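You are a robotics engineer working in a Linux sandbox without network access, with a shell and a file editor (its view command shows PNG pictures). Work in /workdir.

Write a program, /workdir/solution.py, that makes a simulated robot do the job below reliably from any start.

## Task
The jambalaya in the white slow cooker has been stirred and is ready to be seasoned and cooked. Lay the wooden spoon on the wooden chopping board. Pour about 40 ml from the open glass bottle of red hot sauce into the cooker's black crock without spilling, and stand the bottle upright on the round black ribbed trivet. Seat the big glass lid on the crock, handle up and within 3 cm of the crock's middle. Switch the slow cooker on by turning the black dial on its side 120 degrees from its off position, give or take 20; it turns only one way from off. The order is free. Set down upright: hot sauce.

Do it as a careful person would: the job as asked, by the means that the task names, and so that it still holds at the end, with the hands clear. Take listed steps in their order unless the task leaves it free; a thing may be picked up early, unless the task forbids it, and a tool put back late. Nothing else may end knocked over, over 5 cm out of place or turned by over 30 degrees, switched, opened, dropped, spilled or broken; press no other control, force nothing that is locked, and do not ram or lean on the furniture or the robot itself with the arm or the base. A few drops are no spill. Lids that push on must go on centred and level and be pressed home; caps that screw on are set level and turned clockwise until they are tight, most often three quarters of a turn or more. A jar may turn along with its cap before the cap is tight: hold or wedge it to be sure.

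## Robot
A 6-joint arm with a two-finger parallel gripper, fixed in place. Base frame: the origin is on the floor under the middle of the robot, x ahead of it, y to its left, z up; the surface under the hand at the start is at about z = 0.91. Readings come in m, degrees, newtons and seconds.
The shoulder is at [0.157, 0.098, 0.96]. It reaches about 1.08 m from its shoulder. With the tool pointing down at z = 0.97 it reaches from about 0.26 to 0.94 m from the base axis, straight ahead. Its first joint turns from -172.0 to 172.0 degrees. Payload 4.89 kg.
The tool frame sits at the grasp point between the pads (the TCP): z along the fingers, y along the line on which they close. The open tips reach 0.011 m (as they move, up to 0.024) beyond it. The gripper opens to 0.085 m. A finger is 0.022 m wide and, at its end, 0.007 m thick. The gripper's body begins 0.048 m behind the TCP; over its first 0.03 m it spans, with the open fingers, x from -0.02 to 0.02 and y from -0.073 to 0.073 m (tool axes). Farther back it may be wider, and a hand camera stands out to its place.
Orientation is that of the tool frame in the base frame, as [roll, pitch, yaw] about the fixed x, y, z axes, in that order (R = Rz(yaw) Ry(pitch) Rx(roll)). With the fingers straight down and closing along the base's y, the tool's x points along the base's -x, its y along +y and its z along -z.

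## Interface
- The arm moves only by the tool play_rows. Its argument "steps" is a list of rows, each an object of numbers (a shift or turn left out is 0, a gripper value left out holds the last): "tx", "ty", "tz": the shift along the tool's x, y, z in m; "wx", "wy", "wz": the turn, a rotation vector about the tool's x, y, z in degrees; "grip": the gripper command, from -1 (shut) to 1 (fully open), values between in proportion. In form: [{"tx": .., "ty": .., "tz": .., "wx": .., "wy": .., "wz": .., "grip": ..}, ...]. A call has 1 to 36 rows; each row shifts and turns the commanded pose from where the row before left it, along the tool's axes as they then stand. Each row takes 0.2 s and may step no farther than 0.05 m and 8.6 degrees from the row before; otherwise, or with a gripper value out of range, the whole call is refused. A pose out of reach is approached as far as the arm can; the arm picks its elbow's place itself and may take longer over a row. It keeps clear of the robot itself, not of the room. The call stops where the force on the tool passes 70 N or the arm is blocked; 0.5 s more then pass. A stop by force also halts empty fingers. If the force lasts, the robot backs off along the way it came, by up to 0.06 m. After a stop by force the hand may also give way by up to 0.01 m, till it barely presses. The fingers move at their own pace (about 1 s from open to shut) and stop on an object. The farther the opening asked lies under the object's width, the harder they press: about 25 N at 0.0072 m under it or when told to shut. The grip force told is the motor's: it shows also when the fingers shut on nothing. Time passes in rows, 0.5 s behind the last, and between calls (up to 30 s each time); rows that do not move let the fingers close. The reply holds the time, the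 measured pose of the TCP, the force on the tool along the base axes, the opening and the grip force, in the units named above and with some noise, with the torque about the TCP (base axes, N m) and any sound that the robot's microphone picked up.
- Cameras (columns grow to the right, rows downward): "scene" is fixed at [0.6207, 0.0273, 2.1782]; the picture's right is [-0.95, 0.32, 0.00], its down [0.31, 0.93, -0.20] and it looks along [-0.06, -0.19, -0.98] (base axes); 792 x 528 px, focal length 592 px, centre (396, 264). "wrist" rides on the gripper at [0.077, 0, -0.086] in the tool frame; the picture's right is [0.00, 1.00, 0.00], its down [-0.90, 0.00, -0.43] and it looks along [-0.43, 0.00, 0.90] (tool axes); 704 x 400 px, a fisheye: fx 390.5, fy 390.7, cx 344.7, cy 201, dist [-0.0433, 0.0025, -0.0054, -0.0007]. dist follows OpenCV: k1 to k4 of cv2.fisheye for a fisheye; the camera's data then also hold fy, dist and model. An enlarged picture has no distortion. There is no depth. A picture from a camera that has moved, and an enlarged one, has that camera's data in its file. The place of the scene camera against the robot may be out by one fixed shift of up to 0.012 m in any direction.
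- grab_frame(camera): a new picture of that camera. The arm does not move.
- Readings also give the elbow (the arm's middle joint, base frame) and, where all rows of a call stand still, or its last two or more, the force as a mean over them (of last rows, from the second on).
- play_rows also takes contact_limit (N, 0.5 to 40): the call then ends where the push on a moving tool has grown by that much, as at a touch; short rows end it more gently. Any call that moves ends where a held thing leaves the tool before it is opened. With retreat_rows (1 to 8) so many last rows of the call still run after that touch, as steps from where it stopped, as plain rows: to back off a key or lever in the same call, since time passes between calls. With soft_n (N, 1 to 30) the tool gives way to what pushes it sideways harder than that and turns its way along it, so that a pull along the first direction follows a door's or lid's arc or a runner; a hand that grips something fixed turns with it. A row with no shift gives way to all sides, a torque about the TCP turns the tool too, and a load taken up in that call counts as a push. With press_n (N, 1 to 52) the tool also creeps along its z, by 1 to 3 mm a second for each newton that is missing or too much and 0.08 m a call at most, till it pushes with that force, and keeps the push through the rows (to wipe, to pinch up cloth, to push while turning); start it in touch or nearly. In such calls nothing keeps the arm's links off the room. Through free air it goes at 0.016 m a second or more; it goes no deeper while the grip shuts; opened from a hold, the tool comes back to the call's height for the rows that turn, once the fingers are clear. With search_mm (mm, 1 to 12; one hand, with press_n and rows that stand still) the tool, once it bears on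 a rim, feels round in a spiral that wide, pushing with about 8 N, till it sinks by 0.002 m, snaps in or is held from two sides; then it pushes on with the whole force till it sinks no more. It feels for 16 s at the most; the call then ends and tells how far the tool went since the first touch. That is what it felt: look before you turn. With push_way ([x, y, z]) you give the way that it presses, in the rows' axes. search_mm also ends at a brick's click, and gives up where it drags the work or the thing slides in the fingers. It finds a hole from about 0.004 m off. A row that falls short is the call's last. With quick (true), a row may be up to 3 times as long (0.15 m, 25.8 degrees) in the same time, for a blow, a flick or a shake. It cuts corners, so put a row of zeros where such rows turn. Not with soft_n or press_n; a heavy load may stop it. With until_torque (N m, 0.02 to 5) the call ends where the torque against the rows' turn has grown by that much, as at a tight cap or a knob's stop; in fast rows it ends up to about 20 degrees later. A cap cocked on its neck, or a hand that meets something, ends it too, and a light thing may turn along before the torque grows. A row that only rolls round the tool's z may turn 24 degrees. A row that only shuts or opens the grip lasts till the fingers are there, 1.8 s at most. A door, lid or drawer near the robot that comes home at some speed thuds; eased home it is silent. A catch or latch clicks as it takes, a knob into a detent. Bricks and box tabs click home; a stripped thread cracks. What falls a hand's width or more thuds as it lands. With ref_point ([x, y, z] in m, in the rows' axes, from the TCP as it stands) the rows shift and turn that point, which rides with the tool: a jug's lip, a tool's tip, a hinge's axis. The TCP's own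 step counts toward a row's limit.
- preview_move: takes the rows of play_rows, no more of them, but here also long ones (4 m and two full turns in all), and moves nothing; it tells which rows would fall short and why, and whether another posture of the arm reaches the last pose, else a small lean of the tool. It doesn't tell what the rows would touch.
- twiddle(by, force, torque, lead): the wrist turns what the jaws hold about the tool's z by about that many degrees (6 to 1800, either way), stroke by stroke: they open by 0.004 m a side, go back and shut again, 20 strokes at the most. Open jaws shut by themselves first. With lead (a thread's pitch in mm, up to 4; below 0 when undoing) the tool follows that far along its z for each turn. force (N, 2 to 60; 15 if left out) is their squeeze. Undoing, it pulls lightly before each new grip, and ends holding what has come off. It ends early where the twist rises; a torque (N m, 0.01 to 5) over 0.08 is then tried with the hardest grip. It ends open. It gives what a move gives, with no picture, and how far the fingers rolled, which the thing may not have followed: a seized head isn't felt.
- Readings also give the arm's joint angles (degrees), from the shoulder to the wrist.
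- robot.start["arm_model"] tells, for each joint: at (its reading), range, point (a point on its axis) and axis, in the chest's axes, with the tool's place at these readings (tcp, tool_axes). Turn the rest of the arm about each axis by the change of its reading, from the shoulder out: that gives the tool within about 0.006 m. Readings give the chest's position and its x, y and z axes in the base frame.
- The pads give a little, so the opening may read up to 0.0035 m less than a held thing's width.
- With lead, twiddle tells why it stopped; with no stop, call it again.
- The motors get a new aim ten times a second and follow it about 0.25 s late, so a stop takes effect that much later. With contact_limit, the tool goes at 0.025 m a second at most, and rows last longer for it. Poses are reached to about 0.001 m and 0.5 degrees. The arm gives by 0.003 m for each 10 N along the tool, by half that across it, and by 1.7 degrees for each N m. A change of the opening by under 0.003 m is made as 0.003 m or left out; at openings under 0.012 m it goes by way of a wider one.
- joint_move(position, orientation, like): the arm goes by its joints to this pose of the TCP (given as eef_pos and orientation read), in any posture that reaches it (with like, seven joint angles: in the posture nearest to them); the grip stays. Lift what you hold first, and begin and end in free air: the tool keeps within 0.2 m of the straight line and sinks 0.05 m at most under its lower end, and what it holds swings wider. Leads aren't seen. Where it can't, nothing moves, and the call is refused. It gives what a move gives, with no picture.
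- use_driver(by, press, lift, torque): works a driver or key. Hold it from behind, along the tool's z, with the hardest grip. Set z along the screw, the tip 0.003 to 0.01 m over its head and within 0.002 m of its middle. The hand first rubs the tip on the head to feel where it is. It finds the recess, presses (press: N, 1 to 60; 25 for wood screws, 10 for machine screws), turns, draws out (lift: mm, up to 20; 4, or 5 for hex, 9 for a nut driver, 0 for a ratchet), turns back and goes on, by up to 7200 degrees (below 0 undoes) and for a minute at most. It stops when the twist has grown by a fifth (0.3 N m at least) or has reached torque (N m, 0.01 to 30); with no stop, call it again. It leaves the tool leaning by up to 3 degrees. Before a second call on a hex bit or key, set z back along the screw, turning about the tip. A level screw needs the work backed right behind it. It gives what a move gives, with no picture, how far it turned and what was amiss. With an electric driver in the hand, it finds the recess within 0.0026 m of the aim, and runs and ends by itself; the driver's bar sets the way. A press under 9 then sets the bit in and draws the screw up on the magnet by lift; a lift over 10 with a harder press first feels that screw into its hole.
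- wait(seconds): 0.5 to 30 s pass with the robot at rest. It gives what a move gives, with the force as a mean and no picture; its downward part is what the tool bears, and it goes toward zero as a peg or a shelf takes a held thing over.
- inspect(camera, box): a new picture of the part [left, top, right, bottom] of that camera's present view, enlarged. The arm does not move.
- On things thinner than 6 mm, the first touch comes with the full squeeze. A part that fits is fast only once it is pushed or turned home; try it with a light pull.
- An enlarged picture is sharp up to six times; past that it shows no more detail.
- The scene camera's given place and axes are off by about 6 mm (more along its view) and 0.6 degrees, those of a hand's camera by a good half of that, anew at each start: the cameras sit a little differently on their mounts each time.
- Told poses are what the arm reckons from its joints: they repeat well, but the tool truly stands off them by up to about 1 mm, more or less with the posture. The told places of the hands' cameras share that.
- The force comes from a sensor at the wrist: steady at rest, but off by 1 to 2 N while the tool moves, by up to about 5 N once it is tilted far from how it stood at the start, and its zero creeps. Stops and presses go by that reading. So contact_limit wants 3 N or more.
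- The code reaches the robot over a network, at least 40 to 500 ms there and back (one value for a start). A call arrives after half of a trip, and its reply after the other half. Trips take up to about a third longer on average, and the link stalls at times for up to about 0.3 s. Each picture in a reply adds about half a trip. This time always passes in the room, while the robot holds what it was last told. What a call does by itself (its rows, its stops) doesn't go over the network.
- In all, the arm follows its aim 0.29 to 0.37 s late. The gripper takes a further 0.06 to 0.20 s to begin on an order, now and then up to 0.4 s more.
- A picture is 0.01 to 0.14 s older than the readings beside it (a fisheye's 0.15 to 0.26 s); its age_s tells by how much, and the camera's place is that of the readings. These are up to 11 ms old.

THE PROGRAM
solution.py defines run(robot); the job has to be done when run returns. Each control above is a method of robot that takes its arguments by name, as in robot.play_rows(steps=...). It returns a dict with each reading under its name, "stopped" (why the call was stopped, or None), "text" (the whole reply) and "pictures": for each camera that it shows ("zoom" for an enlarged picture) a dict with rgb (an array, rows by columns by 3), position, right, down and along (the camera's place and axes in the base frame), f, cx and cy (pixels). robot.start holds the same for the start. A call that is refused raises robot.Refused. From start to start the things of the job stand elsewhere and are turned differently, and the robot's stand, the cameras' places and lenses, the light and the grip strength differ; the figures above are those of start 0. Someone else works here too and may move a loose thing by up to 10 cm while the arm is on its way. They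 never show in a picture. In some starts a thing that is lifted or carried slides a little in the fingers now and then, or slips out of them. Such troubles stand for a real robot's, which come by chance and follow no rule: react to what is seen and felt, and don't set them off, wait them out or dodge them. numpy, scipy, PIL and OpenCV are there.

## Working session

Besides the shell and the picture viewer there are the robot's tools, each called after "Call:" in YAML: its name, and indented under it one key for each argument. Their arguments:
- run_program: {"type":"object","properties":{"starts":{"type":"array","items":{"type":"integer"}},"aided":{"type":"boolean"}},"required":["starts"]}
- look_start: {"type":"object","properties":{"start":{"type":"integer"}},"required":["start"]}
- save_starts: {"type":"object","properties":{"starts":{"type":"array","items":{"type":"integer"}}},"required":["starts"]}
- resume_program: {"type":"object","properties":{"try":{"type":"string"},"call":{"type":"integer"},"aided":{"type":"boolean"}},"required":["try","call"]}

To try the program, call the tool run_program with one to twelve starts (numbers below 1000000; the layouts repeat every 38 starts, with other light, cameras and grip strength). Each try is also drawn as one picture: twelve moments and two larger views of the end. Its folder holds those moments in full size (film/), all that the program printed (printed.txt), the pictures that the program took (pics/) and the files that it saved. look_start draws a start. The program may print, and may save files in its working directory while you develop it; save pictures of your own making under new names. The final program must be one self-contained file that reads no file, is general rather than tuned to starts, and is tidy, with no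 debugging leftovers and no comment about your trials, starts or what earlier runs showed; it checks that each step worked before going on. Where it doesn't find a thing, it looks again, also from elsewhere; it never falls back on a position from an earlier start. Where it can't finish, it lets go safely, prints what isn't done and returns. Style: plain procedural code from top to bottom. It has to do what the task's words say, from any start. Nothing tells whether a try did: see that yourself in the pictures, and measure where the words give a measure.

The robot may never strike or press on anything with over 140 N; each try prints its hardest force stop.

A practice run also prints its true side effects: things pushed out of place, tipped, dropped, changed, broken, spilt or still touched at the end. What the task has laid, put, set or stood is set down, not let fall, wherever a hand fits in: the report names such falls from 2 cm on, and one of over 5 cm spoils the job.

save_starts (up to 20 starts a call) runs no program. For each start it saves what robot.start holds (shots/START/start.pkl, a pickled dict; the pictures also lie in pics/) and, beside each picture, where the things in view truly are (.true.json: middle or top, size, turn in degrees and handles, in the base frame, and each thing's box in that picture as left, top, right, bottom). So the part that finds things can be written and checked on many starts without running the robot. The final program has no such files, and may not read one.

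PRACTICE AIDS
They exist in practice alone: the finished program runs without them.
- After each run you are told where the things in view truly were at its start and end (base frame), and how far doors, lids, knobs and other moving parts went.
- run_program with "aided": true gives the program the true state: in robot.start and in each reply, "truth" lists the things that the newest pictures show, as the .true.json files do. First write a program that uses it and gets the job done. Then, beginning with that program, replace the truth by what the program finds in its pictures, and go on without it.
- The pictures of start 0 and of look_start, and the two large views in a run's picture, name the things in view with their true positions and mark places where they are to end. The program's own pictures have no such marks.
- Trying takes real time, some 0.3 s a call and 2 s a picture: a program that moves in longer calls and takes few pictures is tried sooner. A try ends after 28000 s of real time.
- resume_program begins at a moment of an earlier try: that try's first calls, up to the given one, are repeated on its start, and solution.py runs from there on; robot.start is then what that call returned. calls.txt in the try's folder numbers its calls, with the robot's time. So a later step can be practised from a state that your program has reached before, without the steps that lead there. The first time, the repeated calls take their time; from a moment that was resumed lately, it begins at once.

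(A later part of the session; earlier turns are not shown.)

View /workdir/view/a.png

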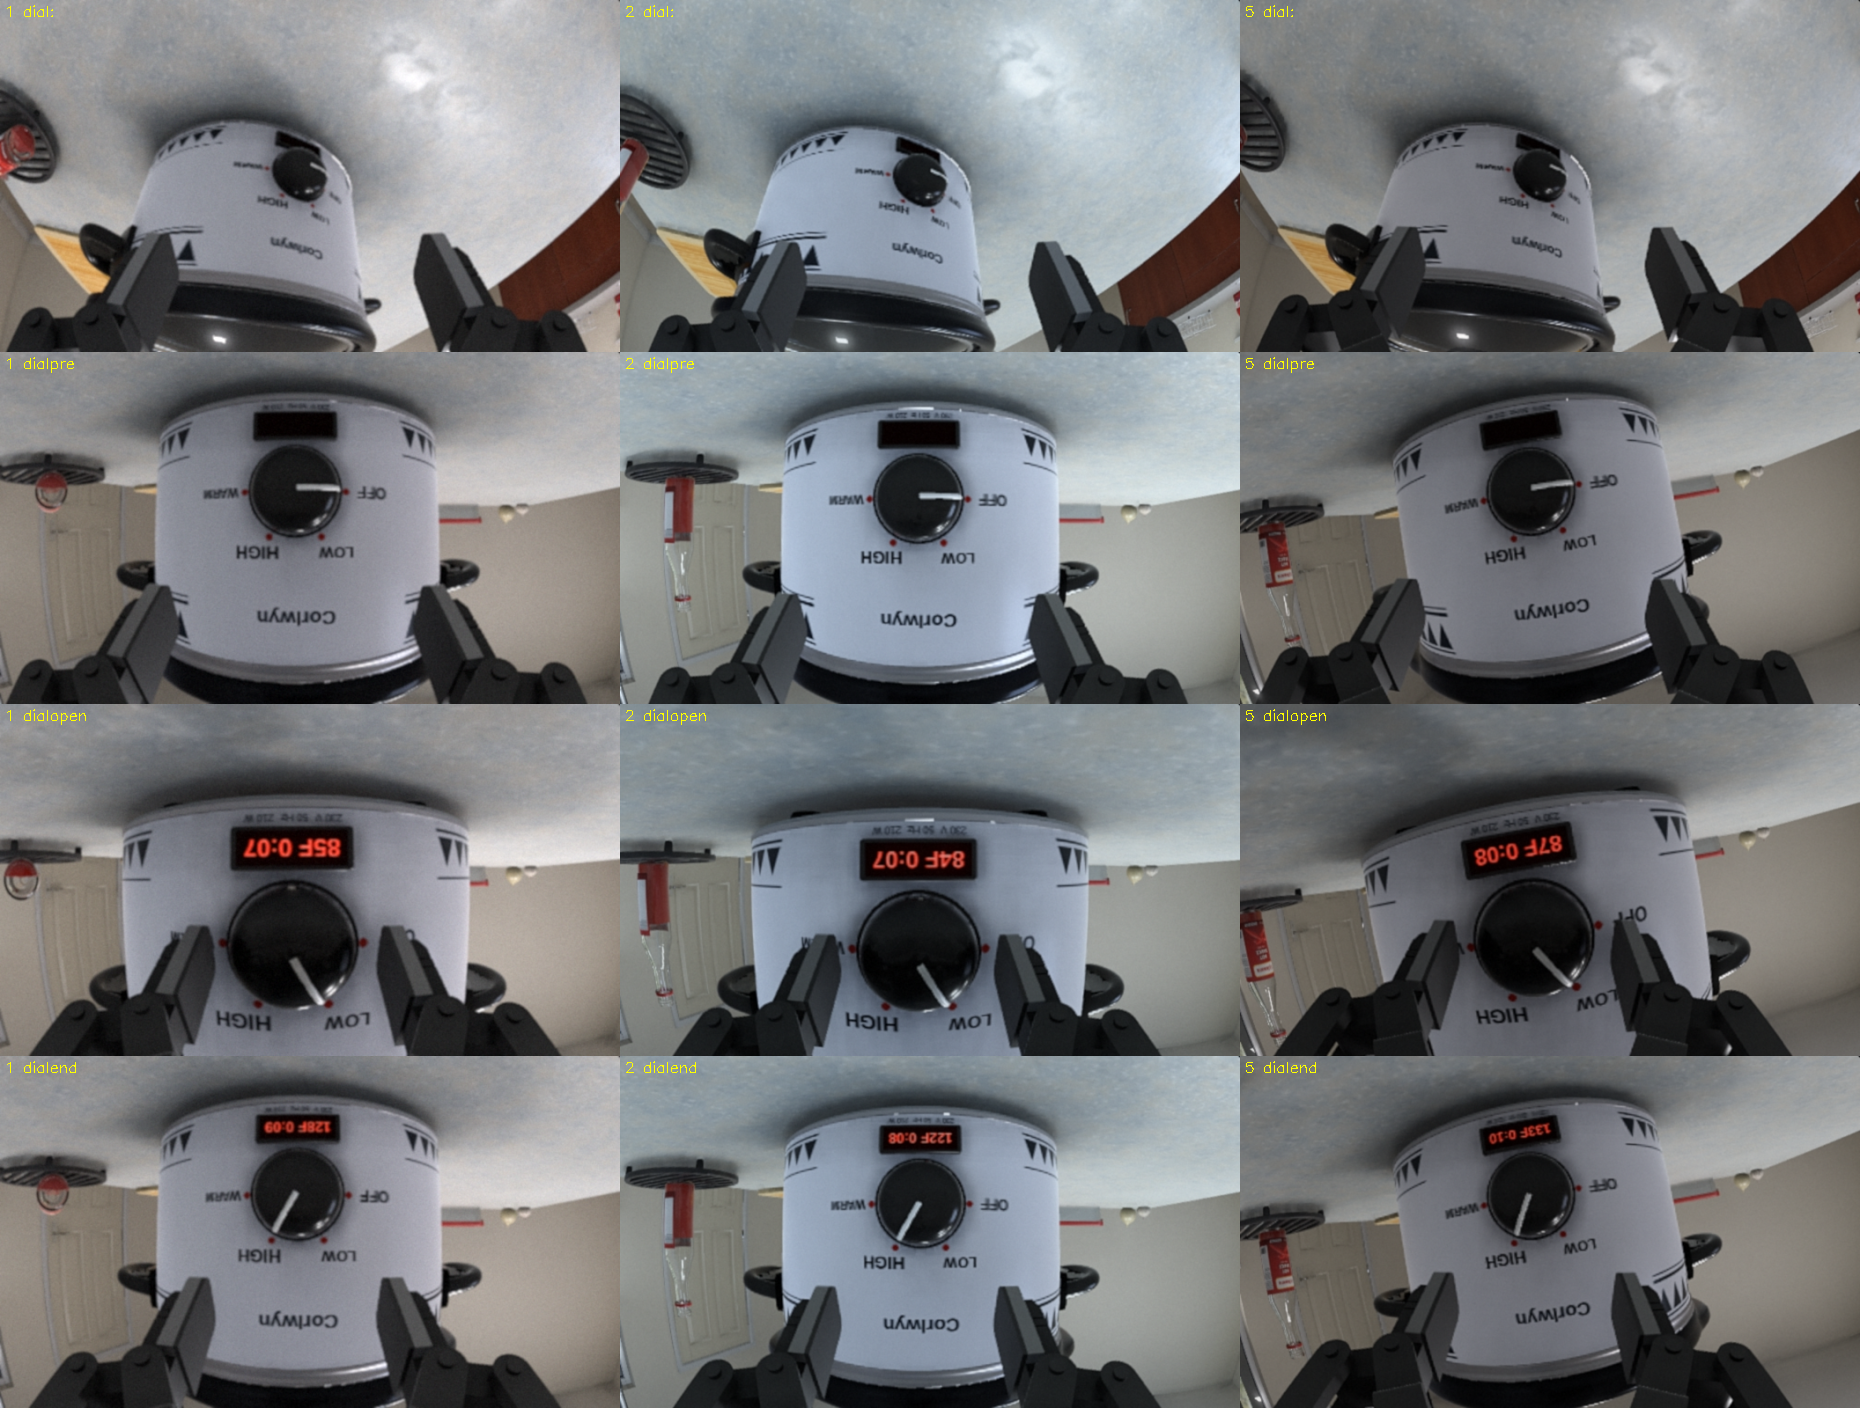

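```bash
cd /workdir && ls -la . src dev runs | head -100 && cat src/a_base.py
```

```text
.:
total 64
drwxr-xr-x  9 agent agent  4096 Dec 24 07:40 .
drwxr-xr-x 22 root  root   4096 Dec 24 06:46 ..
drwxr-xr-x  2 agent agent  4096 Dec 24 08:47 dev
drwxr-xr-x  2 agent agent  4096 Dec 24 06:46 pics
drwxr-xr-x 18 agent agent  4096 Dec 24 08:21 runs
drwxr-xr-x 42 agent agent  4096 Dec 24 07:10 shots
-rw-r--r--  1 agent agent 26584 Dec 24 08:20 solution.py
drwxr-xr-x  2 agent agent  4096 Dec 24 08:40 src
drwxr-xr-x  3 agent agent  4096 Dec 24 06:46 start0
drwxr-xr-x  2 agent agent  4096 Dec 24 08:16 view

dev:
total 140
drwxr-xr-x 2 agent agent  4096 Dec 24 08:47 .
drwxr-xr-x 9 agent agent  4096 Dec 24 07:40 ..
-rw-r--r-- 1 agent agent 10003 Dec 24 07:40 aided1.py
-rw-r--r-- 1 agent agent  9533 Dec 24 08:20 aided2.py
-rw-r--r-- 1 agent agent  2034 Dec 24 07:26 botsearch.py
-rw-r--r-- 1 agent agent   596 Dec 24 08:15 data.py
-rw-r--r-- 1 agent agent  1408 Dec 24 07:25 dialsearch.py
-rw-r--r-- 1 agent agent   488 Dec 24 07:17 e1.py
-rw-r--r-- 1 agent agent   450 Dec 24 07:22 e2.py
-rw-r--r-- 1 agent agent  1016 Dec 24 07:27 e3.py
-rw-r--r-- 1 agent agent  1120 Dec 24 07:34 e4.py
-rw-r--r-- 1 agent agent  5641 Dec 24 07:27 kin.py
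-rw-r--r-- 1 agent agent  2594 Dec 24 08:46 lib.py
-rwxr-xr-x 1 agent agent    64 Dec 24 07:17 mk.sh
-rw-r--r-- 1 agent agent   611 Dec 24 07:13 mont.py
-rw-r--r-- 1 agent agent   781 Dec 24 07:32 rect.py
-rw-r--r-- 1 agent agent   731 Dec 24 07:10 sheet.py
-rw-r--r-- 1 agent agent   719 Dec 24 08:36 sheet2.py
-rw-r--r-- 1 agent agent   844 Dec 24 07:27 showlog.py
-rw-r--r-- 1 agent agent  2352 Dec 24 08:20 spy.py
-rw-r--r-- 1 agent agent   337 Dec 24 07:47 t1.py
-rw-r--r-- 1 agent agent   992 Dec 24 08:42 t_col.py
-rw-r--r-- 1 agent agent  2162 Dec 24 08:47 t_dialopt.py
-rw-r--r-- 1 agent agent  1184 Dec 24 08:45 t_fing.py
-rw-r--r-- 1 agent agent   342 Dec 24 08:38 t_maps.py
-rw-r--r-- 1 agent agent   413 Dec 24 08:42 t_r2.py
-rw-r--r-- 1 agent agent  1392 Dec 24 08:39 t_rect.py
-rw-r--r-- 1 agent agent  1177 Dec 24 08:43 t_scene.py
-rw-r--r-- 1 agent agent   915 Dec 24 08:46 t_wrist.py
-rw-r--r-- 1 agent agent  1329 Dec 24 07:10 tab.py

runs:
total 72
drwxr-xr-x 18 agent agent 4096 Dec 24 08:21 .
drwxr-xr-x  9 agent agent 4096 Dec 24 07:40 ..
drwxr-xr-x  4 agent agent 4096 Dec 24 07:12 003_start17
drwxr-xr-x  4 agent agent 4096 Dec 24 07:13 004_start17
drwxr-xr-x  4 agent agent 4096 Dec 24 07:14 005_start17
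drwxr-xr-x  4 agent agent 4096 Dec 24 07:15 006_start17
drwxr-xr-x  4 agent agent 4096 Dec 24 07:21 007_start17
drwxr-xr-x  4 agent agent 4096 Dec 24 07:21 007_start3
drwxr-xr-x  4 agent agent 4096 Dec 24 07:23 008_start18
drwxr-xr-x  4 agent agent 4096 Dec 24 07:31 009_start0
drwxr-xr-x  4 agent agent 4096 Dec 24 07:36 010_start0
drwxr-xr-x  4 agent agent 4096 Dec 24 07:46 011_start0
drwxr-xr-x  3 agent agent 4096 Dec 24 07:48 012_start0
drwxr-xr-x  4 agent agent 4096 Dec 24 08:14 013_start0
drwxr-xr-x  4 agent agent 4096 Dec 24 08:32 014_start1
drwxr-xr-x  4 agent agent 4096 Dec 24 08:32 014_start2
drwxr-xr-x  4 agent agent 4096 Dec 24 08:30 014_start22
drwxr-xr-x  4 agent agent 4096 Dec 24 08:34 014_start5

src:
total 40
drwxr-xr-x 2 agent agent  4096 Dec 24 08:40 .
drwxr-xr-x 9 agent agent  4096 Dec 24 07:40 ..
-rw-r--r-- 1 agent agent 13676 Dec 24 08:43 a_base.py
-rw-r--r-- 1 agent agent  4317 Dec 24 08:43 b_cam.py
-rw-r--r-- 1 agent agent  8191 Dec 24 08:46 c_shapes.py
"""Season and start the slow cooker: spoon onto the board, 40 ml of hot sauce into the crock,
bottle onto the trivet, lid onto the crock, dial to 120 degrees.

Lengths are in metres, angles in degrees, volumes in ml. A pose is a pair (position, rotation).
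"""
from types import SimpleNamespace

import cv2
import numpy as np
from scipy import ndimage, optimize
from scipy.spatial.transform import Rotation

UP = np.array([0.0, 0.0, 1.0])
COUNTER = 0.91

# The arm and its hand.
SHOULDER = np.array([0.06, 0.0, 0.96])
UPPER_ARM, FOREARM, WRIST_SIDE, WRIST_LINK, HAND = 0.425, 0.392, 0.134, 0.1, 0.242
JOINT_RANGE = np.array([[-170, 170], [-95, 112], [2, 164], [-66, 273], [0, 170], [-175, 175]])
MAST_FOOT, MAST_HEAD = np.array([-0.09, -0.185, 0.8]), np.array([0.0, -0.185, 1.56])
FULL_OPENING = 0.085
CAMERA_PLACE, CAMERA_PITCH = np.array([0.077, 0.0, -0.086]), 25.5
HAND_BALLS = np.array([[0.08, 0, -0.09, 0.022], [-0.045, 0, -0.095, 0.022], [0, 0, -0.07, 0.03],
                       [0, 0.05, -0.06, 0.024], [0, -0.05, -0.06, 0.024]])
FINGER_BALLS = np.array([[0, 0.04, 0, 0.02], [0, -0.04, 0, 0.02]])

# The things, with heights above the counter.
CROCK_RADIUS, CROCK_TOP, LID_SEAT = 0.135, 0.2, 0.187
DIAL_HEIGHT, DIAL_FOOT, DIAL_FACE, DIAL_RADIUS = 0.068, 0.127, 0.145, 0.0225
BOARD_LENGTH, BOARD_WIDTH, BOARD_TOP = 0.37, 0.27, 0.01
TRIVET_RADIUS, TRIVET_TOP = 0.09, 0.018
LID_RADIUS, LID_HANDLE = 0.115, 0.071
SPOON_THICKNESS = 0.007
BOTTLE_RADIUS, BOTTLE_HEIGHT = 0.0225, 0.183


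class Failed(Exception):
    """A step could not be done."""


# ---------------------------------------------------------------- geometry

def unit(v):
    return np.asarray(v, float) / np.linalg.norm(v)


def heading(angle):
    a = np.radians(angle)
    return np.stack([np.cos(a), np.sin(a), np.zeros_like(a)], -1)


def angle_of(v):
    return np.degrees(np.arctan2(v[1], v[0]))


def bearing(point):
    """The direction from the arm's first axis to a point."""
    return angle_of(point - SHOULDER)


def wrap(angle, period=360):
    return (angle + period / 2) % period - period / 2


def turn(axis, angle):
    return Rotation.from_rotvec(unit(axis) * np.radians(angle)).as_matrix()


def turn_between(a, b):
    """The rotation vector, in base axes, that takes rotation a to rotation b."""
    return Rotation.from_matrix(b @ a.T).as_rotvec(degrees=True)


def axes(z, x):
    z = unit(z)
    x = unit(x - (x @ z) * z)
    return np.column_stack([x, np.cross(z, x), z])


def pointing(direction, dip):
    """The tool pointing along a compass direction and down by dip, its camera below or behind."""
    return turn(UP, direction) @ turn([0, 1, 0], 90 + dip)


def shifted(pose, shift):
    return pose[0] + shift, pose[1]


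def compose(pose, inner):
    return pose[0] + pose[1] @ inner[0], pose[1] @ inner[1]


def inverse(pose):
    return -pose[1].T @ pose[0], pose[1].T


def standing(place, yaw=0.0):
    """The pose of an upright thing."""
    return np.asarray(place, float), turn(UP, yaw)


def apart(a, b):
    return np.hypot(*(a[:2] - b[:2]))


# ---------------------------------------------------------------- the arm's model

def arm_links(q):
    """The tool's pose at joint angles q, and the points and axes along the arm."""
    a = np.radians(q)
    out, side = heading(q[0]), heading(q[0] + 90)
    wrist_lean = a[1] + a[2] - a[3] + np.pi / 2
    upper, fore, link, across = (np.sin(x) * out + np.cos(x) * UP for x in
                                 (a[1], a[1] + a[2], wrist_lean, wrist_lean + np.pi / 2))
    elbow = SHOULDER + UPPER_ARM * upper
    wrist1 = elbow + FOREARM * fore
    wrist2 = wrist1 + WRIST_SIDE * side
    wrist3 = wrist2 + WRIST_LINK * link
    z = across * np.sin(a[4]) + side * np.cos(a[4])
    x = -link * np.cos(a[5]) - np.cross(z, link) * np.sin(a[5])
    return (wrist3 + HAND * z, axes(z, x)), (elbow, wrist1, wrist2, wrist3, side, link)


def joints_for(pose):
    """The joint angles, elbow up, that give this pose; None if it is out of reach."""
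    x, z = pose[1][:, 0], pose[1][:, 2]
    wrist = pose[0] - HAND * z - SHOULDER
    radius = np.hypot(wrist[0], wrist[1])
    if radius <= WRIST_SIDE:
        return None
    q1 = angle_of(wrist) - np.degrees(np.arcsin(WRIST_SIDE / radius))
    out, side = heading(q1), heading(q1 + 90)
    link = unit(np.cross(z, side))
    far, high = (wrist - WRIST_LINK * link) @ out, (wrist - WRIST_LINK * link)[2]
    bend = (far ** 2 + high ** 2 - UPPER_ARM ** 2 - FOREARM ** 2) / (2 * UPPER_ARM * FOREARM)
    if abs(bend) > 1:
        return None
    q3 = np.arccos(bend)
    q2 = np.arctan2(far, high) - np.arctan2(FOREARM * np.sin(q3), UPPER_ARM + FOREARM * bend)
    q4 = q2 + q3 + np.pi / 2 - np.arctan2(link @ out, link[2])
    q6 = np.arctan2(np.cross(-link, x) @ z, -link @ x)
    q = np.array([q1, *np.degrees([q2, q3, q4, np.arccos(z @ side), q6])])
    q[3] = wrap(q[3] - 104) + 104
    return q


def balls_along(a, b, radius, count=6):
    return np.column_stack([np.linspace(a, b, count), np.full(count, radius)])


def gap_to_rod(balls, a, b, radius):
    along = np.clip((balls[:, :3] - a) @ (b - a) / ((b - a) @ (b - a)), 0, 1)
    return (np.linalg.norm(balls[:, :3] - a - along[:, None] * (b - a), axis=1) - balls[:, 3]).min() - radius


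def gap_to_post(balls, place, radius, top):
    beside = np.hypot(*(balls[:, :2] - place[:2]).T) - radius
    above = balls[:, 2] - COUNTER - top
    outside = np.hypot(np.maximum(beside, 0), np.maximum(above, 0))
    return (outside + np.minimum(np.maximum(beside, above), 0) - balls[:, 3]).min()


def obstacles(job, without=()):
    """The known things as upright posts: (place, radius, height)."""
    shapes = {"crock": [(0, CROCK_RADIUS, CROCK_TOP), (0, 0.035, CROCK_TOP + 0.07 * job.covered),
                        (0.13, 0.045, CROCK_TOP), (-0.13, 0.045, CROCK_TOP)],
              "bottle": [(0, BOTTLE_RADIUS, 0.13), (0, 0.014, BOTTLE_HEIGHT + TRIVET_TOP)],
              "lid": [(0, LID_RADIUS, 0.025), (0, 0.035, 0.08)],
              "trivet": [(0, TRIVET_RADIUS, TRIVET_TOP)], "board": [(0, 0.18, BOARD_TOP)]}
    posts = []
    for name, (place, rotation) in job.things.items():
        if name != job.holding and name not in without:
            posts += [(place + along * rotation[:, 0], radius, top) for along, radius, top in shapes.get(name, [])]
    return posts


def clearance(job, q, without=(), tips=True):
    """The least room left at joint angles q: to the things, the counter and the arm itself.
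    Nearness to the end of a joint's range counts too, 3 degrees as 0.01 m.
    With tips False, the fingers and their load are meant to be close to things."""
    if q is None:
        return -1.0
    (tcp, rotation), (elbow, wrist1, wrist2, wrist3, side, link) = arm_links(q)
    z = rotation[:, 2]
    wrist = np.vstack([balls_along(wrist1 - 0.025 * side, wrist2, 0.043),
                       balls_along(wrist2 - 0.025 * link, wrist3, 0.043),
                       balls_along(wrist3 - 0.025 * z, tcp - 0.11 * z, 0.041)])
    hand = np.vstack([HAND_BALLS, FINGER_BALLS, job.load])
    hand = np.column_stack([tcp + hand[:, :3] @ rotation.T, hand[:, 3]])
    outer = np.vstack([wrist, hand])
    exposed = np.vstack([balls_along(elbow, wrist1, 0.043, 12), wrist, hand if tips else hand[:len(HAND_BALLS)]])
    gaps = [gap_to_rod(outer, SHOULDER + 0.138 * side, elbow + 0.138 * side, 0.06),
            gap_to_rod(outer, SHOULDER - 0.2 * UP, SHOULDER + 0.02 * UP, 0.07),
            gap_to_rod(hand, elbow, wrist1, 0.043), (exposed[:, 2] - exposed[:, 3]).min() - COUNTER,
            gap_to_rod(exposed, MAST_FOOT, MAST_FOOT + 0.8 * UP, 0.035),
            gap_to_rod(exposed, MAST_HEAD - 0.08 * heading(90), MAST_HEAD + 0.08 * heading(90), 0.09),
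            min((q - JOINT_RANGE[:, 0]).min(), (JOINT_RANGE[:, 1] - q).min(), q[2] - 12, q[4] - 12) / 300]
    return min(gaps + [gap_to_post(exposed, *post) for post in obstacles(job, without)])


def roomiest(job, options, enough=0.03, least=0.005, **how):
    """Of some options, each a list of poses, the first with enough room, or else the roomiest."""
    best, most = None, least
    for poses in options:
        room = min(clearance(job, joints_for(pose), **how) for pose in poses)
        if room >= enough:
            return poses
        if room > most:
            best, most = poses, room
    if best is None:
        raise Failed("the arm has no room there")
    return best


# ---------------------------------------------------------------- moving

def tool_pose(job):
    return np.array(job.now["eef_pos"]), Rotation.from_euler("xyz", job.now["orientation"], degrees=True).as_matrix()


def straight(a, b, step=0.025, swing=5.0):
    spin = turn_between(a[1], b[1])
    count = int(np.ceil(max(np.linalg.norm(b[0] - a[0]) / step, np.linalg.norm(spin) / swing, 1)))
    return [(a[0] + (b[0] - a[0]) * s, Rotation.from_rotvec(spin * s, degrees=True).as_matrix() @ a[1])
            for s in np.arange(1, count + 1) / count]


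def rows_through(poses):
    """The rows, each in the tool's own axes, that lead from the first pose through the others."""
    fine = poses[:1]
    for pose in poses[1:]:
        fine += straight(fine[-1], pose, 0.049, 8.4)
    steps = ([*a[1].T @ (b[0] - a[0]), *a[1].T @ turn_between(a[1], b[1])] for a, b in zip(fine, fine[1:]))
    return [dict(zip(("tx", "ty", "tz", "wx", "wy", "wz"), map(float, step))) for step in steps]


def follow(job, poses, **options):
    """Take the tool through poses. Returns why it was stopped on the way, or None."""
    rows = rows_through([tool_pose(job)] + poses)
    for first in range(0, len(rows), 36):
        job.now = job.robot.play_rows(steps=rows[first:first + 36], **options)
        stop = job.now["stopped"] or next((str(job.now[key]) for key in job.now if "out of reach" in key), None)
        if stop:
            return stop
    return None


def move(job, pose, step=0.025, swing=5.0, **options):
    return follow(job, straight(tool_pose(job), pose, step, swing), **options)


def pause(job, seconds=0.5):
    job.now = job.robot.wait(seconds=seconds)
    return np.array(job.now["mean force"])


def set_opening(job, width):
    grip = float(np.clip(2 * width / FULL_OPENING - 1, -1, 1))
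    job.now = job.robot.play_rows(steps=[{"grip": grip}, {}])


def joint_route(stations, step):
    """Joint angles from station to station, in steps no longer than about step at the tool."""
    route = []
    for a, b in zip(stations, stations[1:]):
        poses = [arm_links(q)[0] for q in np.linspace(a, b, 9)]
        length = 8 * max(max(np.linalg.norm(d[0] - c[0]), np.linalg.norm(turn_between(c[1], d[1])) / 200)
                         for c, d in zip(poses, poses[1:]))
        count = int(np.ceil(max(length, np.abs(b - a).max() / 240, step) / step))
        route += list(np.linspace(a, b, count + 1)[1:])
    return route


def level_route(stations, step):
    """Poses from station to station, swung round the arm's first axis so that a load stays level."""
    route = []
    for a, b in zip(stations, stations[1:]):
        radii = np.array([apart(a[0], SHOULDER), apart(b[0], SHOULDER)])
        sweep = bearing(b[0]) - bearing(a[0])
        own = turn_between(a[1], turn(UP, -sweep) @ b[1])
        length = np.linalg.norm([np.radians(sweep) * radii.max(), radii[1] - radii[0], b[0][2] - a[0][2]])
        count = int(np.ceil(max(length, (np.linalg.norm(own) + abs(sweep)) / 200, step) / step))
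        for s in np.arange(1, count + 1) / count:
            place = SHOULDER + heading(bearing(a[0]) + s * sweep) * (radii[0] + s * (radii[1] - radii[0]))
            place[2] = a[0][2] + s * (b[0][2] - a[0][2])
            route.append((place, turn(UP, s * sweep) @ Rotation.from_rotvec(s * own, degrees=True).as_matrix() @ a[1]))
    return route


def raised(pose, height, inward):
    """The pose brought up to a height and drawn in toward the arm's first axis."""
    radius = apart(pose[0], SHOULDER)
    shift = heading(bearing(pose[0])) * (np.clip(radius, 0.55 - inward, 0.55 + inward) - radius)
    return shifted(pose, shift + UP * max(height - pose[0][2], 0))


def travel(job, goal):
    """Go to a pose through free air, by the lowest route that keeps clear of everything known."""
    start = tool_pose(job)
    ends = min(clearance(job, joints_for(start)), clearance(job, joints_for(goal)))
    options = [[start, goal]]
    for height in COUNTER + np.array([0.2, 0.27, 0.34, 0.42]):
        for inward in (0.4, 0.15, 0.05):
            over_start, over_goal = raised(start, height, inward), raised(goal, height, inward)
            options += [[start, over_start, goal], [start, over_goal, goal], [start, over_start, over_goal, goal]]
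    best, most = None, min(ends - 0.005, 0.005)
    for stations in options:
        if job.holding:
            poses = level_route(stations, 0.02)
            route = [joints_for(pose) for pose in poses]
        elif all(joints_for(pose) is not None for pose in stations):
            route = joint_route([joints_for(pose) for pose in stations], 0.035)
            poses = [arm_links(q)[0] for q in route]
        else:
            continue
        if any(q is None for q in route) or np.abs(np.diff([joints_for(start)] + route, axis=0)).max() > 30:
            continue
        room = min(clearance(job, q) for q in route)
        if room > most:
            best, most = poses, room
        if room >= min(ends - 0.002, 0.04):
            break
    if best is None:
        raise Failed("there is no clear way for the arm")
    stop = follow(job, best)
    if stop or np.linalg.norm(tool_pose(job)[0] - goal[0]) > 0.02:
        raise Failed(f"the arm did not get through ({stop})")
```

```bash
cd /workdir && cat src/b_cam.py src/c_shapes.py
```

```text
# ---------------------------------------------------------------- pictures

def project(picture, points):
    """The pixel places of points in the base frame; NaN for points behind the camera."""
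    offset = np.asarray(points) - picture["position"]
    x, y, z = offset @ picture["right"], offset @ picture["down"], offset @ picture["along"]
    scale = 1 / np.where(z > 0.01, z, np.nan)
    if picture.get("model") == "fisheye":
        radius = np.hypot(x, y) + 1e-9
        angle = np.arctan(radius * scale)
        scale = angle * np.polyval([*picture["dist"][::-1], 1], angle ** 2) / radius
    return np.stack([picture["cx"] + picture["f"] * x * scale - 0.5,
                     picture["cy"] + picture.get("fy", picture["f"]) * y * scale - 0.5], -1)


def camera_at(eye, target, behind):
    """The tool's pose for the hand camera to look from eye at target, standing out toward behind."""
    rotation = axes(target - eye, behind) @ turn([0, 1, 0], CAMERA_PITCH)
    return eye - rotation @ CAMERA_PLACE, rotation


def robot_balls(job, with_load):
    """Balls that cover the robot as it stands, its fingers and what they hold."""
    (tcp, rotation), (elbow, wrist1, wrist2, wrist3, side, link) = arm_links(np.delete(job.now["joint angles"], 2))
    pad = job.now["opening"] / 2 + 0.007
    hand = [job.load if with_load else np.zeros((0, 4)), HAND_BALLS]
    for sign in (1, -1):
        hand += [balls_along([0, sign * pad, 0.022 - 0.27 * pad], [0, sign * (pad + 0.004), -0.03], 0.0145, 8),
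                 balls_along([0, sign * (pad + 0.008), -0.03], [0, sign * 0.055, -0.06], 0.019)]
    hand = np.vstack(hand)
    return np.vstack([np.column_stack([tcp + hand[:, :3] @ rotation.T, hand[:, 3]]),
                      [[0, 0, 0.74, 0.22]], balls_along(SHOULDER - 0.15 * UP, SHOULDER, 0.085),
                      balls_along(SHOULDER, SHOULDER + 0.15 * side, 0.08),
                      balls_along(SHOULDER + 0.138 * side, elbow + 0.138 * side, 0.06, 12),
                      balls_along(elbow + 0.15 * side, elbow, 0.075), balls_along(elbow, wrist1, 0.05, 12),
                      balls_along(wrist1 - 0.025 * side, wrist2, 0.052), balls_along(wrist2 - 0.025 * link, wrist3, 0.052),
                      balls_along(wrist3 - 0.025 * rotation[:, 2], tcp - 0.11 * rotation[:, 2], 0.05),
                      balls_along(MAST_FOOT, MAST_FOOT + 0.8 * UP, 0.04, 25),
                      balls_along(MAST_HEAD - 0.08 * heading(90), MAST_HEAD + 0.08 * heading(90), 0.09)])


def masked(picture, balls):
    """The picture with the given balls blanked out of its maps."""
    hidden = np.zeros(picture["rgb"].shape[:2], np.uint8)
    distances = np.linalg.norm(balls[:, :3] - picture["position"], axis=1)
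    for (u, v), distance, radius in zip(project(picture, balls[:, :3]), distances, balls[:, 3]):
        if distance > 1.3 * radius and abs(u) + abs(v) < 5000:
            cv2.circle(hidden, (int(u), int(v)), int(picture["f"] * np.arcsin(radius / distance)), 1, -1)
    return {**picture, "maps": {name: np.where(hidden, np.float32("nan"), values) for name, values in picture["maps"].items()}}


def with_maps(picture):
    """The picture with maps of how dark, wooden and red each pixel is beside the pale counter, from -1 to 1.
    The map "dim" is for slight differences of brightness."""
    rgb = cv2.GaussianBlur(picture["rgb"].astype(np.float32), (0, 0), 0.7)
    palest = rgb.min(axis=2)
    low, high = np.percentile(palest, [70, 90])
    r, g, b = np.moveaxis(np.log((rgb + 4) / (np.median(rgb[(palest >= low) & (palest <= high)], axis=0) + 4)), 2, 0)
    light = (r + g + b) / 3
    maps = {"dark": cv2.morphologyEx((np.log(0.52) - light) / 0.45, cv2.MORPH_CLOSE, np.ones((5, 5))),
            "wood": np.minimum(np.minimum(g - b - 0.22, 0.45 + g - b - 1.2 * (r - g)) / 0.13, (r - np.log(0.3)) / 0.3),
            "red": (r - g - np.maximum(g - b, 0) - 0.2) / 0.2}
    return {**picture, "maps": {"dim": -light / 0.08, **{name: np.clip(values, -1, 1) for name, values in maps.items()}}}


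def sample(picture, name, points):
    """A map's values at points in the base frame; NaN where they cannot be seen."""
    u, v = np.moveaxis(np.nan_to_num(project(picture, points), nan=-9), -1, 0)
    return ndimage.map_coordinates(picture["maps"][name], [v, u], order=1, cval=np.nan)


# ---------------------------------------------------------------- what the things look like
# A shape is a list of terms (weight, map, inner, outer), with probe points in the thing's own axes.
# The map should be high at the inner points and low at the outer ones; either may be None.

def across(points, normals, gaps):
    """Pairs of probes on the two sides of an outline, at several gaps from it."""
    reach = np.reshape(gaps, (-1, 1, 1)) * np.broadcast_to(normals, np.shape(points))
    return (points - reach).reshape(-1, 3), (points + reach).reshape(-1, 3)


def arc(radius, height, count, middle=0, span=360):
    return radius * heading(middle + span * ((np.arange(count) + 0.5) / count - 0.5)) + height * UP


def rim(radius, height, gaps, count=24, middle=0, span=360):
    return across(arc(radius, height, count, middle, span), arc(1, 0, count, middle, span), gaps)


def sides(stations, gaps):
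    """Probes across the two sides of an outline that is given as rows of (x, half width, z)."""
    stations = np.asarray(stations, float)
    normals = np.repeat([[0, 1, 0], [0, -1, 0]], len(stations), axis=0)
    return across(np.vstack([stations, stations * [1, -1, 1]]), normals, gaps)


def ends(x, ys, z, gaps):
    """Probes across the two ends of an outline."""
    points = np.array([[sign * x, y, z] for sign in (1, -1) for y in ys])
    return across(points, np.sign(points) * [1, 0, 0], gaps)


def crock_shape():
    handles = np.vstack([arc(r, h, 3, a, 20) for a in (0, 180) for r, h in ((0.143, 0.195), (0.165, 0.135))])
    return [(0.7, "dark", *rim(CROCK_RADIUS, 0.193, [0.003, 0.008, 0.018, 0.035])),
            (0.1, "dark", arc(0.118, 0.195, 12), None), (0.05, "red", arc(0.06, 0.17, 12), None),
            (0.1, "dark", handles, None), (0.05, "red", None, arc(0.16, 0.193, 12))]


def spoon_shape(against):
    """The bowl lies toward +x."""
    x = np.linspace(-0.14, 0.14, 15)
    half = np.interp(x, [-0.15, 0, 0.04, 0.07, 0.1, 0.12, 0.15], [0.0105, 0.0095, 0.0135, 0.025, 0.029, 0.0275, 0.013])
    spine = np.column_stack([x, 0 * x, 0 * x + 0.005])
    return [(0.7, against, *sides(spine + np.outer(half, [0, 1, 0]), [0.002, 0.005, 0.009])),
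            (0.15, against, *ends(0.15, [-0.004, 0.004], 0.005, [0.003, 0.008, 0.016])), (0.15, "wood", spine, None)]


def board_shape():
    gaps, x = [0.006, 0.016, 0.03], np.linspace(-0.15, 0.15, 8)
    face = np.array([[a, b, BOARD_TOP] for a in x[::2] + 0.02 for b in (-0.07, 0, 0.07)])
    return [(0.45, "wood", *sides([[a, BOARD_WIDTH / 2 - 0.004, BOARD_TOP] for a in x], gaps)), (0.1, "wood", face, None),
            (0.45, "wood", *ends(BOARD_LENGTH / 2 - 0.004, np.linspace(-0.1, 0.1, 6), BOARD_TOP, gaps))]


def trivet_shape():
    face = np.vstack([arc(0.03, TRIVET_TOP, 5), arc(0.06, TRIVET_TOP, 11)])
    return [(0.85, "dark", *rim(TRIVET_RADIUS, 0.014, [0.003, 0.008, 0.016])), (0.1, "dark", face, None),
            (0.05, "red", None, face)]


def bottle_shape():
    """The camera stands toward +x. The label has white panels, but the foot and the label's top are red all round."""
    gaps = [0.0015, 0.004, 0.008]
    wall = [[0, BOTTLE_RADIUS, h] for h in (0.005, 0.01, 0.014, 0.03, 0.045, 0.06, 0.075, 0.083)]
    body = np.vstack([arc(0.02, h, 3, 0, 120) for h in (0.008, 0.03, 0.055, 0.08)])
    return [(0.45, "red", *sides(wall, gaps)), (0.1, "red", body, None),
            (0.25, "red", *across(arc(0.02, 0.002, 7, 0, 120), arc(0.7, -0.7, 7, 0, 120), gaps)),
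            (0.1, "red", arc(0.02, 0.07, 5, 0, 120), arc(0.008, 0.145, 5, 0, 120)),
            (0.1, "red", arc(0.0125, 0.163, 7, 0, 160), None)]


def lid_shape():
    """The handle's arch spans along x."""
    a = np.radians(np.linspace(35, 145, 9))
    spokes = np.column_stack([np.cos(a), 0 * a, np.sin(a)])
    arch = 0.045 * UP + 0.026 * spokes
    return [(0.55, "dark", *rim(0.034, 0.031, [0.002, 0.005, 0.011, 0.02], 16)),
            (0.1, "dim", arc(LID_RADIUS - 0.002, 0.004, 36), arc(LID_RADIUS + 0.01, 0.0, 36)),
            (0.1, "dim", arc(LID_RADIUS - 0.002, 0.004, 36), arc(LID_RADIUS - 0.012, 0.009, 36)),
            (0.1, "dark", None, np.vstack([arc(0.065, 0.025, 12), arc(0.09, 0.015, 12)])),
            (0.15, "dark", np.vstack([arch + 0.004 * d for d in (spokes, heading(90), heading(-90))]), None)]


def fingers_shape():
    """The ends and inner edges of the open pads, in the tool's axes."""
    gaps, half = [0.0006, 0.0015, 0.003], FULL_OPENING / 2
    tips = [[x, sign * (half + y), 0.009] for sign in (1, -1)
            for x, y in ((0.011, 0.005), (0.011, 0.002), (0.007, 0), (0.002, 0), (-0.003, 0), (-0.008, 0))]
    edges = [[-0.011, sign * half, z] for sign in (1, -1) for z in np.linspace(-0.015, 0.006, 6)]
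    return [(0.5, "dark", *across(tips, [0, 0, 1], gaps)), (0.5, "dark", *across(edges, [-1, 0, 0], gaps))]


SHAPES = {"crock": crock_shape(), "spoon": spoon_shape("wood"), "board": board_shape(), "trivet": trivet_shape(),
          "bottle": bottle_shape(), "lid": lid_shape()}


# ---------------------------------------------------------------- finding

def likeness(picture, shape, places, rotations):
    """For each pose, how much the picture looks like the shape there (up to 1), and the share in view."""
    total, seen = 0, 0
    for weight, name, inner, outer in shape:
        value = np.mean([sign * sample(picture, name, places[:, None] + points @ np.swapaxes(rotations, -1, -2))
                         for sign, points in ((1, inner), (-1, outer)) if points is not None], axis=0)
        total = total + weight * np.nan_to_num(np.clip(value, -1, 1)).mean(axis=1)
        seen = seen + weight * np.isfinite(value).mean(axis=1)
    return total / np.sqrt(np.maximum(seen, 0.01)), seen


def refine(picture, shape, pose, shifts, turns=(), spread=1):
    """Shift and turn a pose till the shape fits best: first by up to spread of the given steps, then by ever less."""
    ways = np.array([[*shift, 0, 0, 0] for shift in shifts] + [[0, 0, 0, *spin] for spin in turns])
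    for size in 0.7 ** np.arange(9):
        steps = (np.indices([2 * spread + 1] * len(ways)).reshape(len(ways), -1).T + spread) % (2 * spread + 1) - spread
        moves = size * steps @ ways
        places, rotations = pose[0] + moves[:, :3], Rotation.from_rotvec(moves[:, 3:], degrees=True).as_matrix() @ pose[1]
        scores, seen = likeness(picture, shape, places, rotations)
        best, spread = scores.argmax(), 1
        pose = places[best], rotations[best]
    return SimpleNamespace(pose=pose, place=pose[0], score=scores[best], seen=seen[best])


def in_frame(picture, points, margin):
    size = np.array(picture["rgb"].shape[1::-1])
    return (np.abs(project(picture, points) / size - 0.5) < 0.5 + margin).all(axis=-1)


GRIDS = {"crock": (0.025, range(0, 180, 30)), "spoon": (0.012, range(0, 360, 8)), "board": (0.035, range(0, 180, 20)),
         "trivet": (0.02, [0]), "bottle": (0.01, None), "lid": (0.014, range(0, 180, 30))}


def search(picture, name, middle, reach, keep=3):
    """The best fits of an upright thing within reach of a place and at its height, best first."""
    step, yaws = GRIDS[name]
    places = np.mgrid[-reach:reach + step:step, -reach:reach + step:step, 0:1].reshape(3, -1).T
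    places = middle + places[np.linalg.norm(places, axis=1) <= reach + step]
    places = places[(np.hypot(*(places - SHOULDER)[:, :2].T) > 0.2) & in_frame(picture, places, 0.1)]
    if not len(places):
        return []
    turnings = [angle_of((picture["position"] - places).T)] if yaws is None else [np.full(len(places), y) for y in yaws]
    scores = np.array([likeness(picture, SHAPES[name], places, Rotation.from_euler("z", t[:, None], degrees=True).as_matrix())[0]
                       for t in turnings])
    fits = []
    for _ in range(keep):
        k, best = np.unravel_index(scores.argmax(), scores.shape)
        turns = [UP * (yaws[1] - yaws[0]) / 2] if len(turnings) > 1 else []
        fits.append(refine(picture, SHAPES[name], standing(places[best], turnings[k][best]), np.eye(3)[:2] * step / 2, turns))
        scores[:, np.linalg.norm(places - places[best], axis=1) < 0.05] = -9
    return sorted(fits, key=lambda fit: -fit.score)
```

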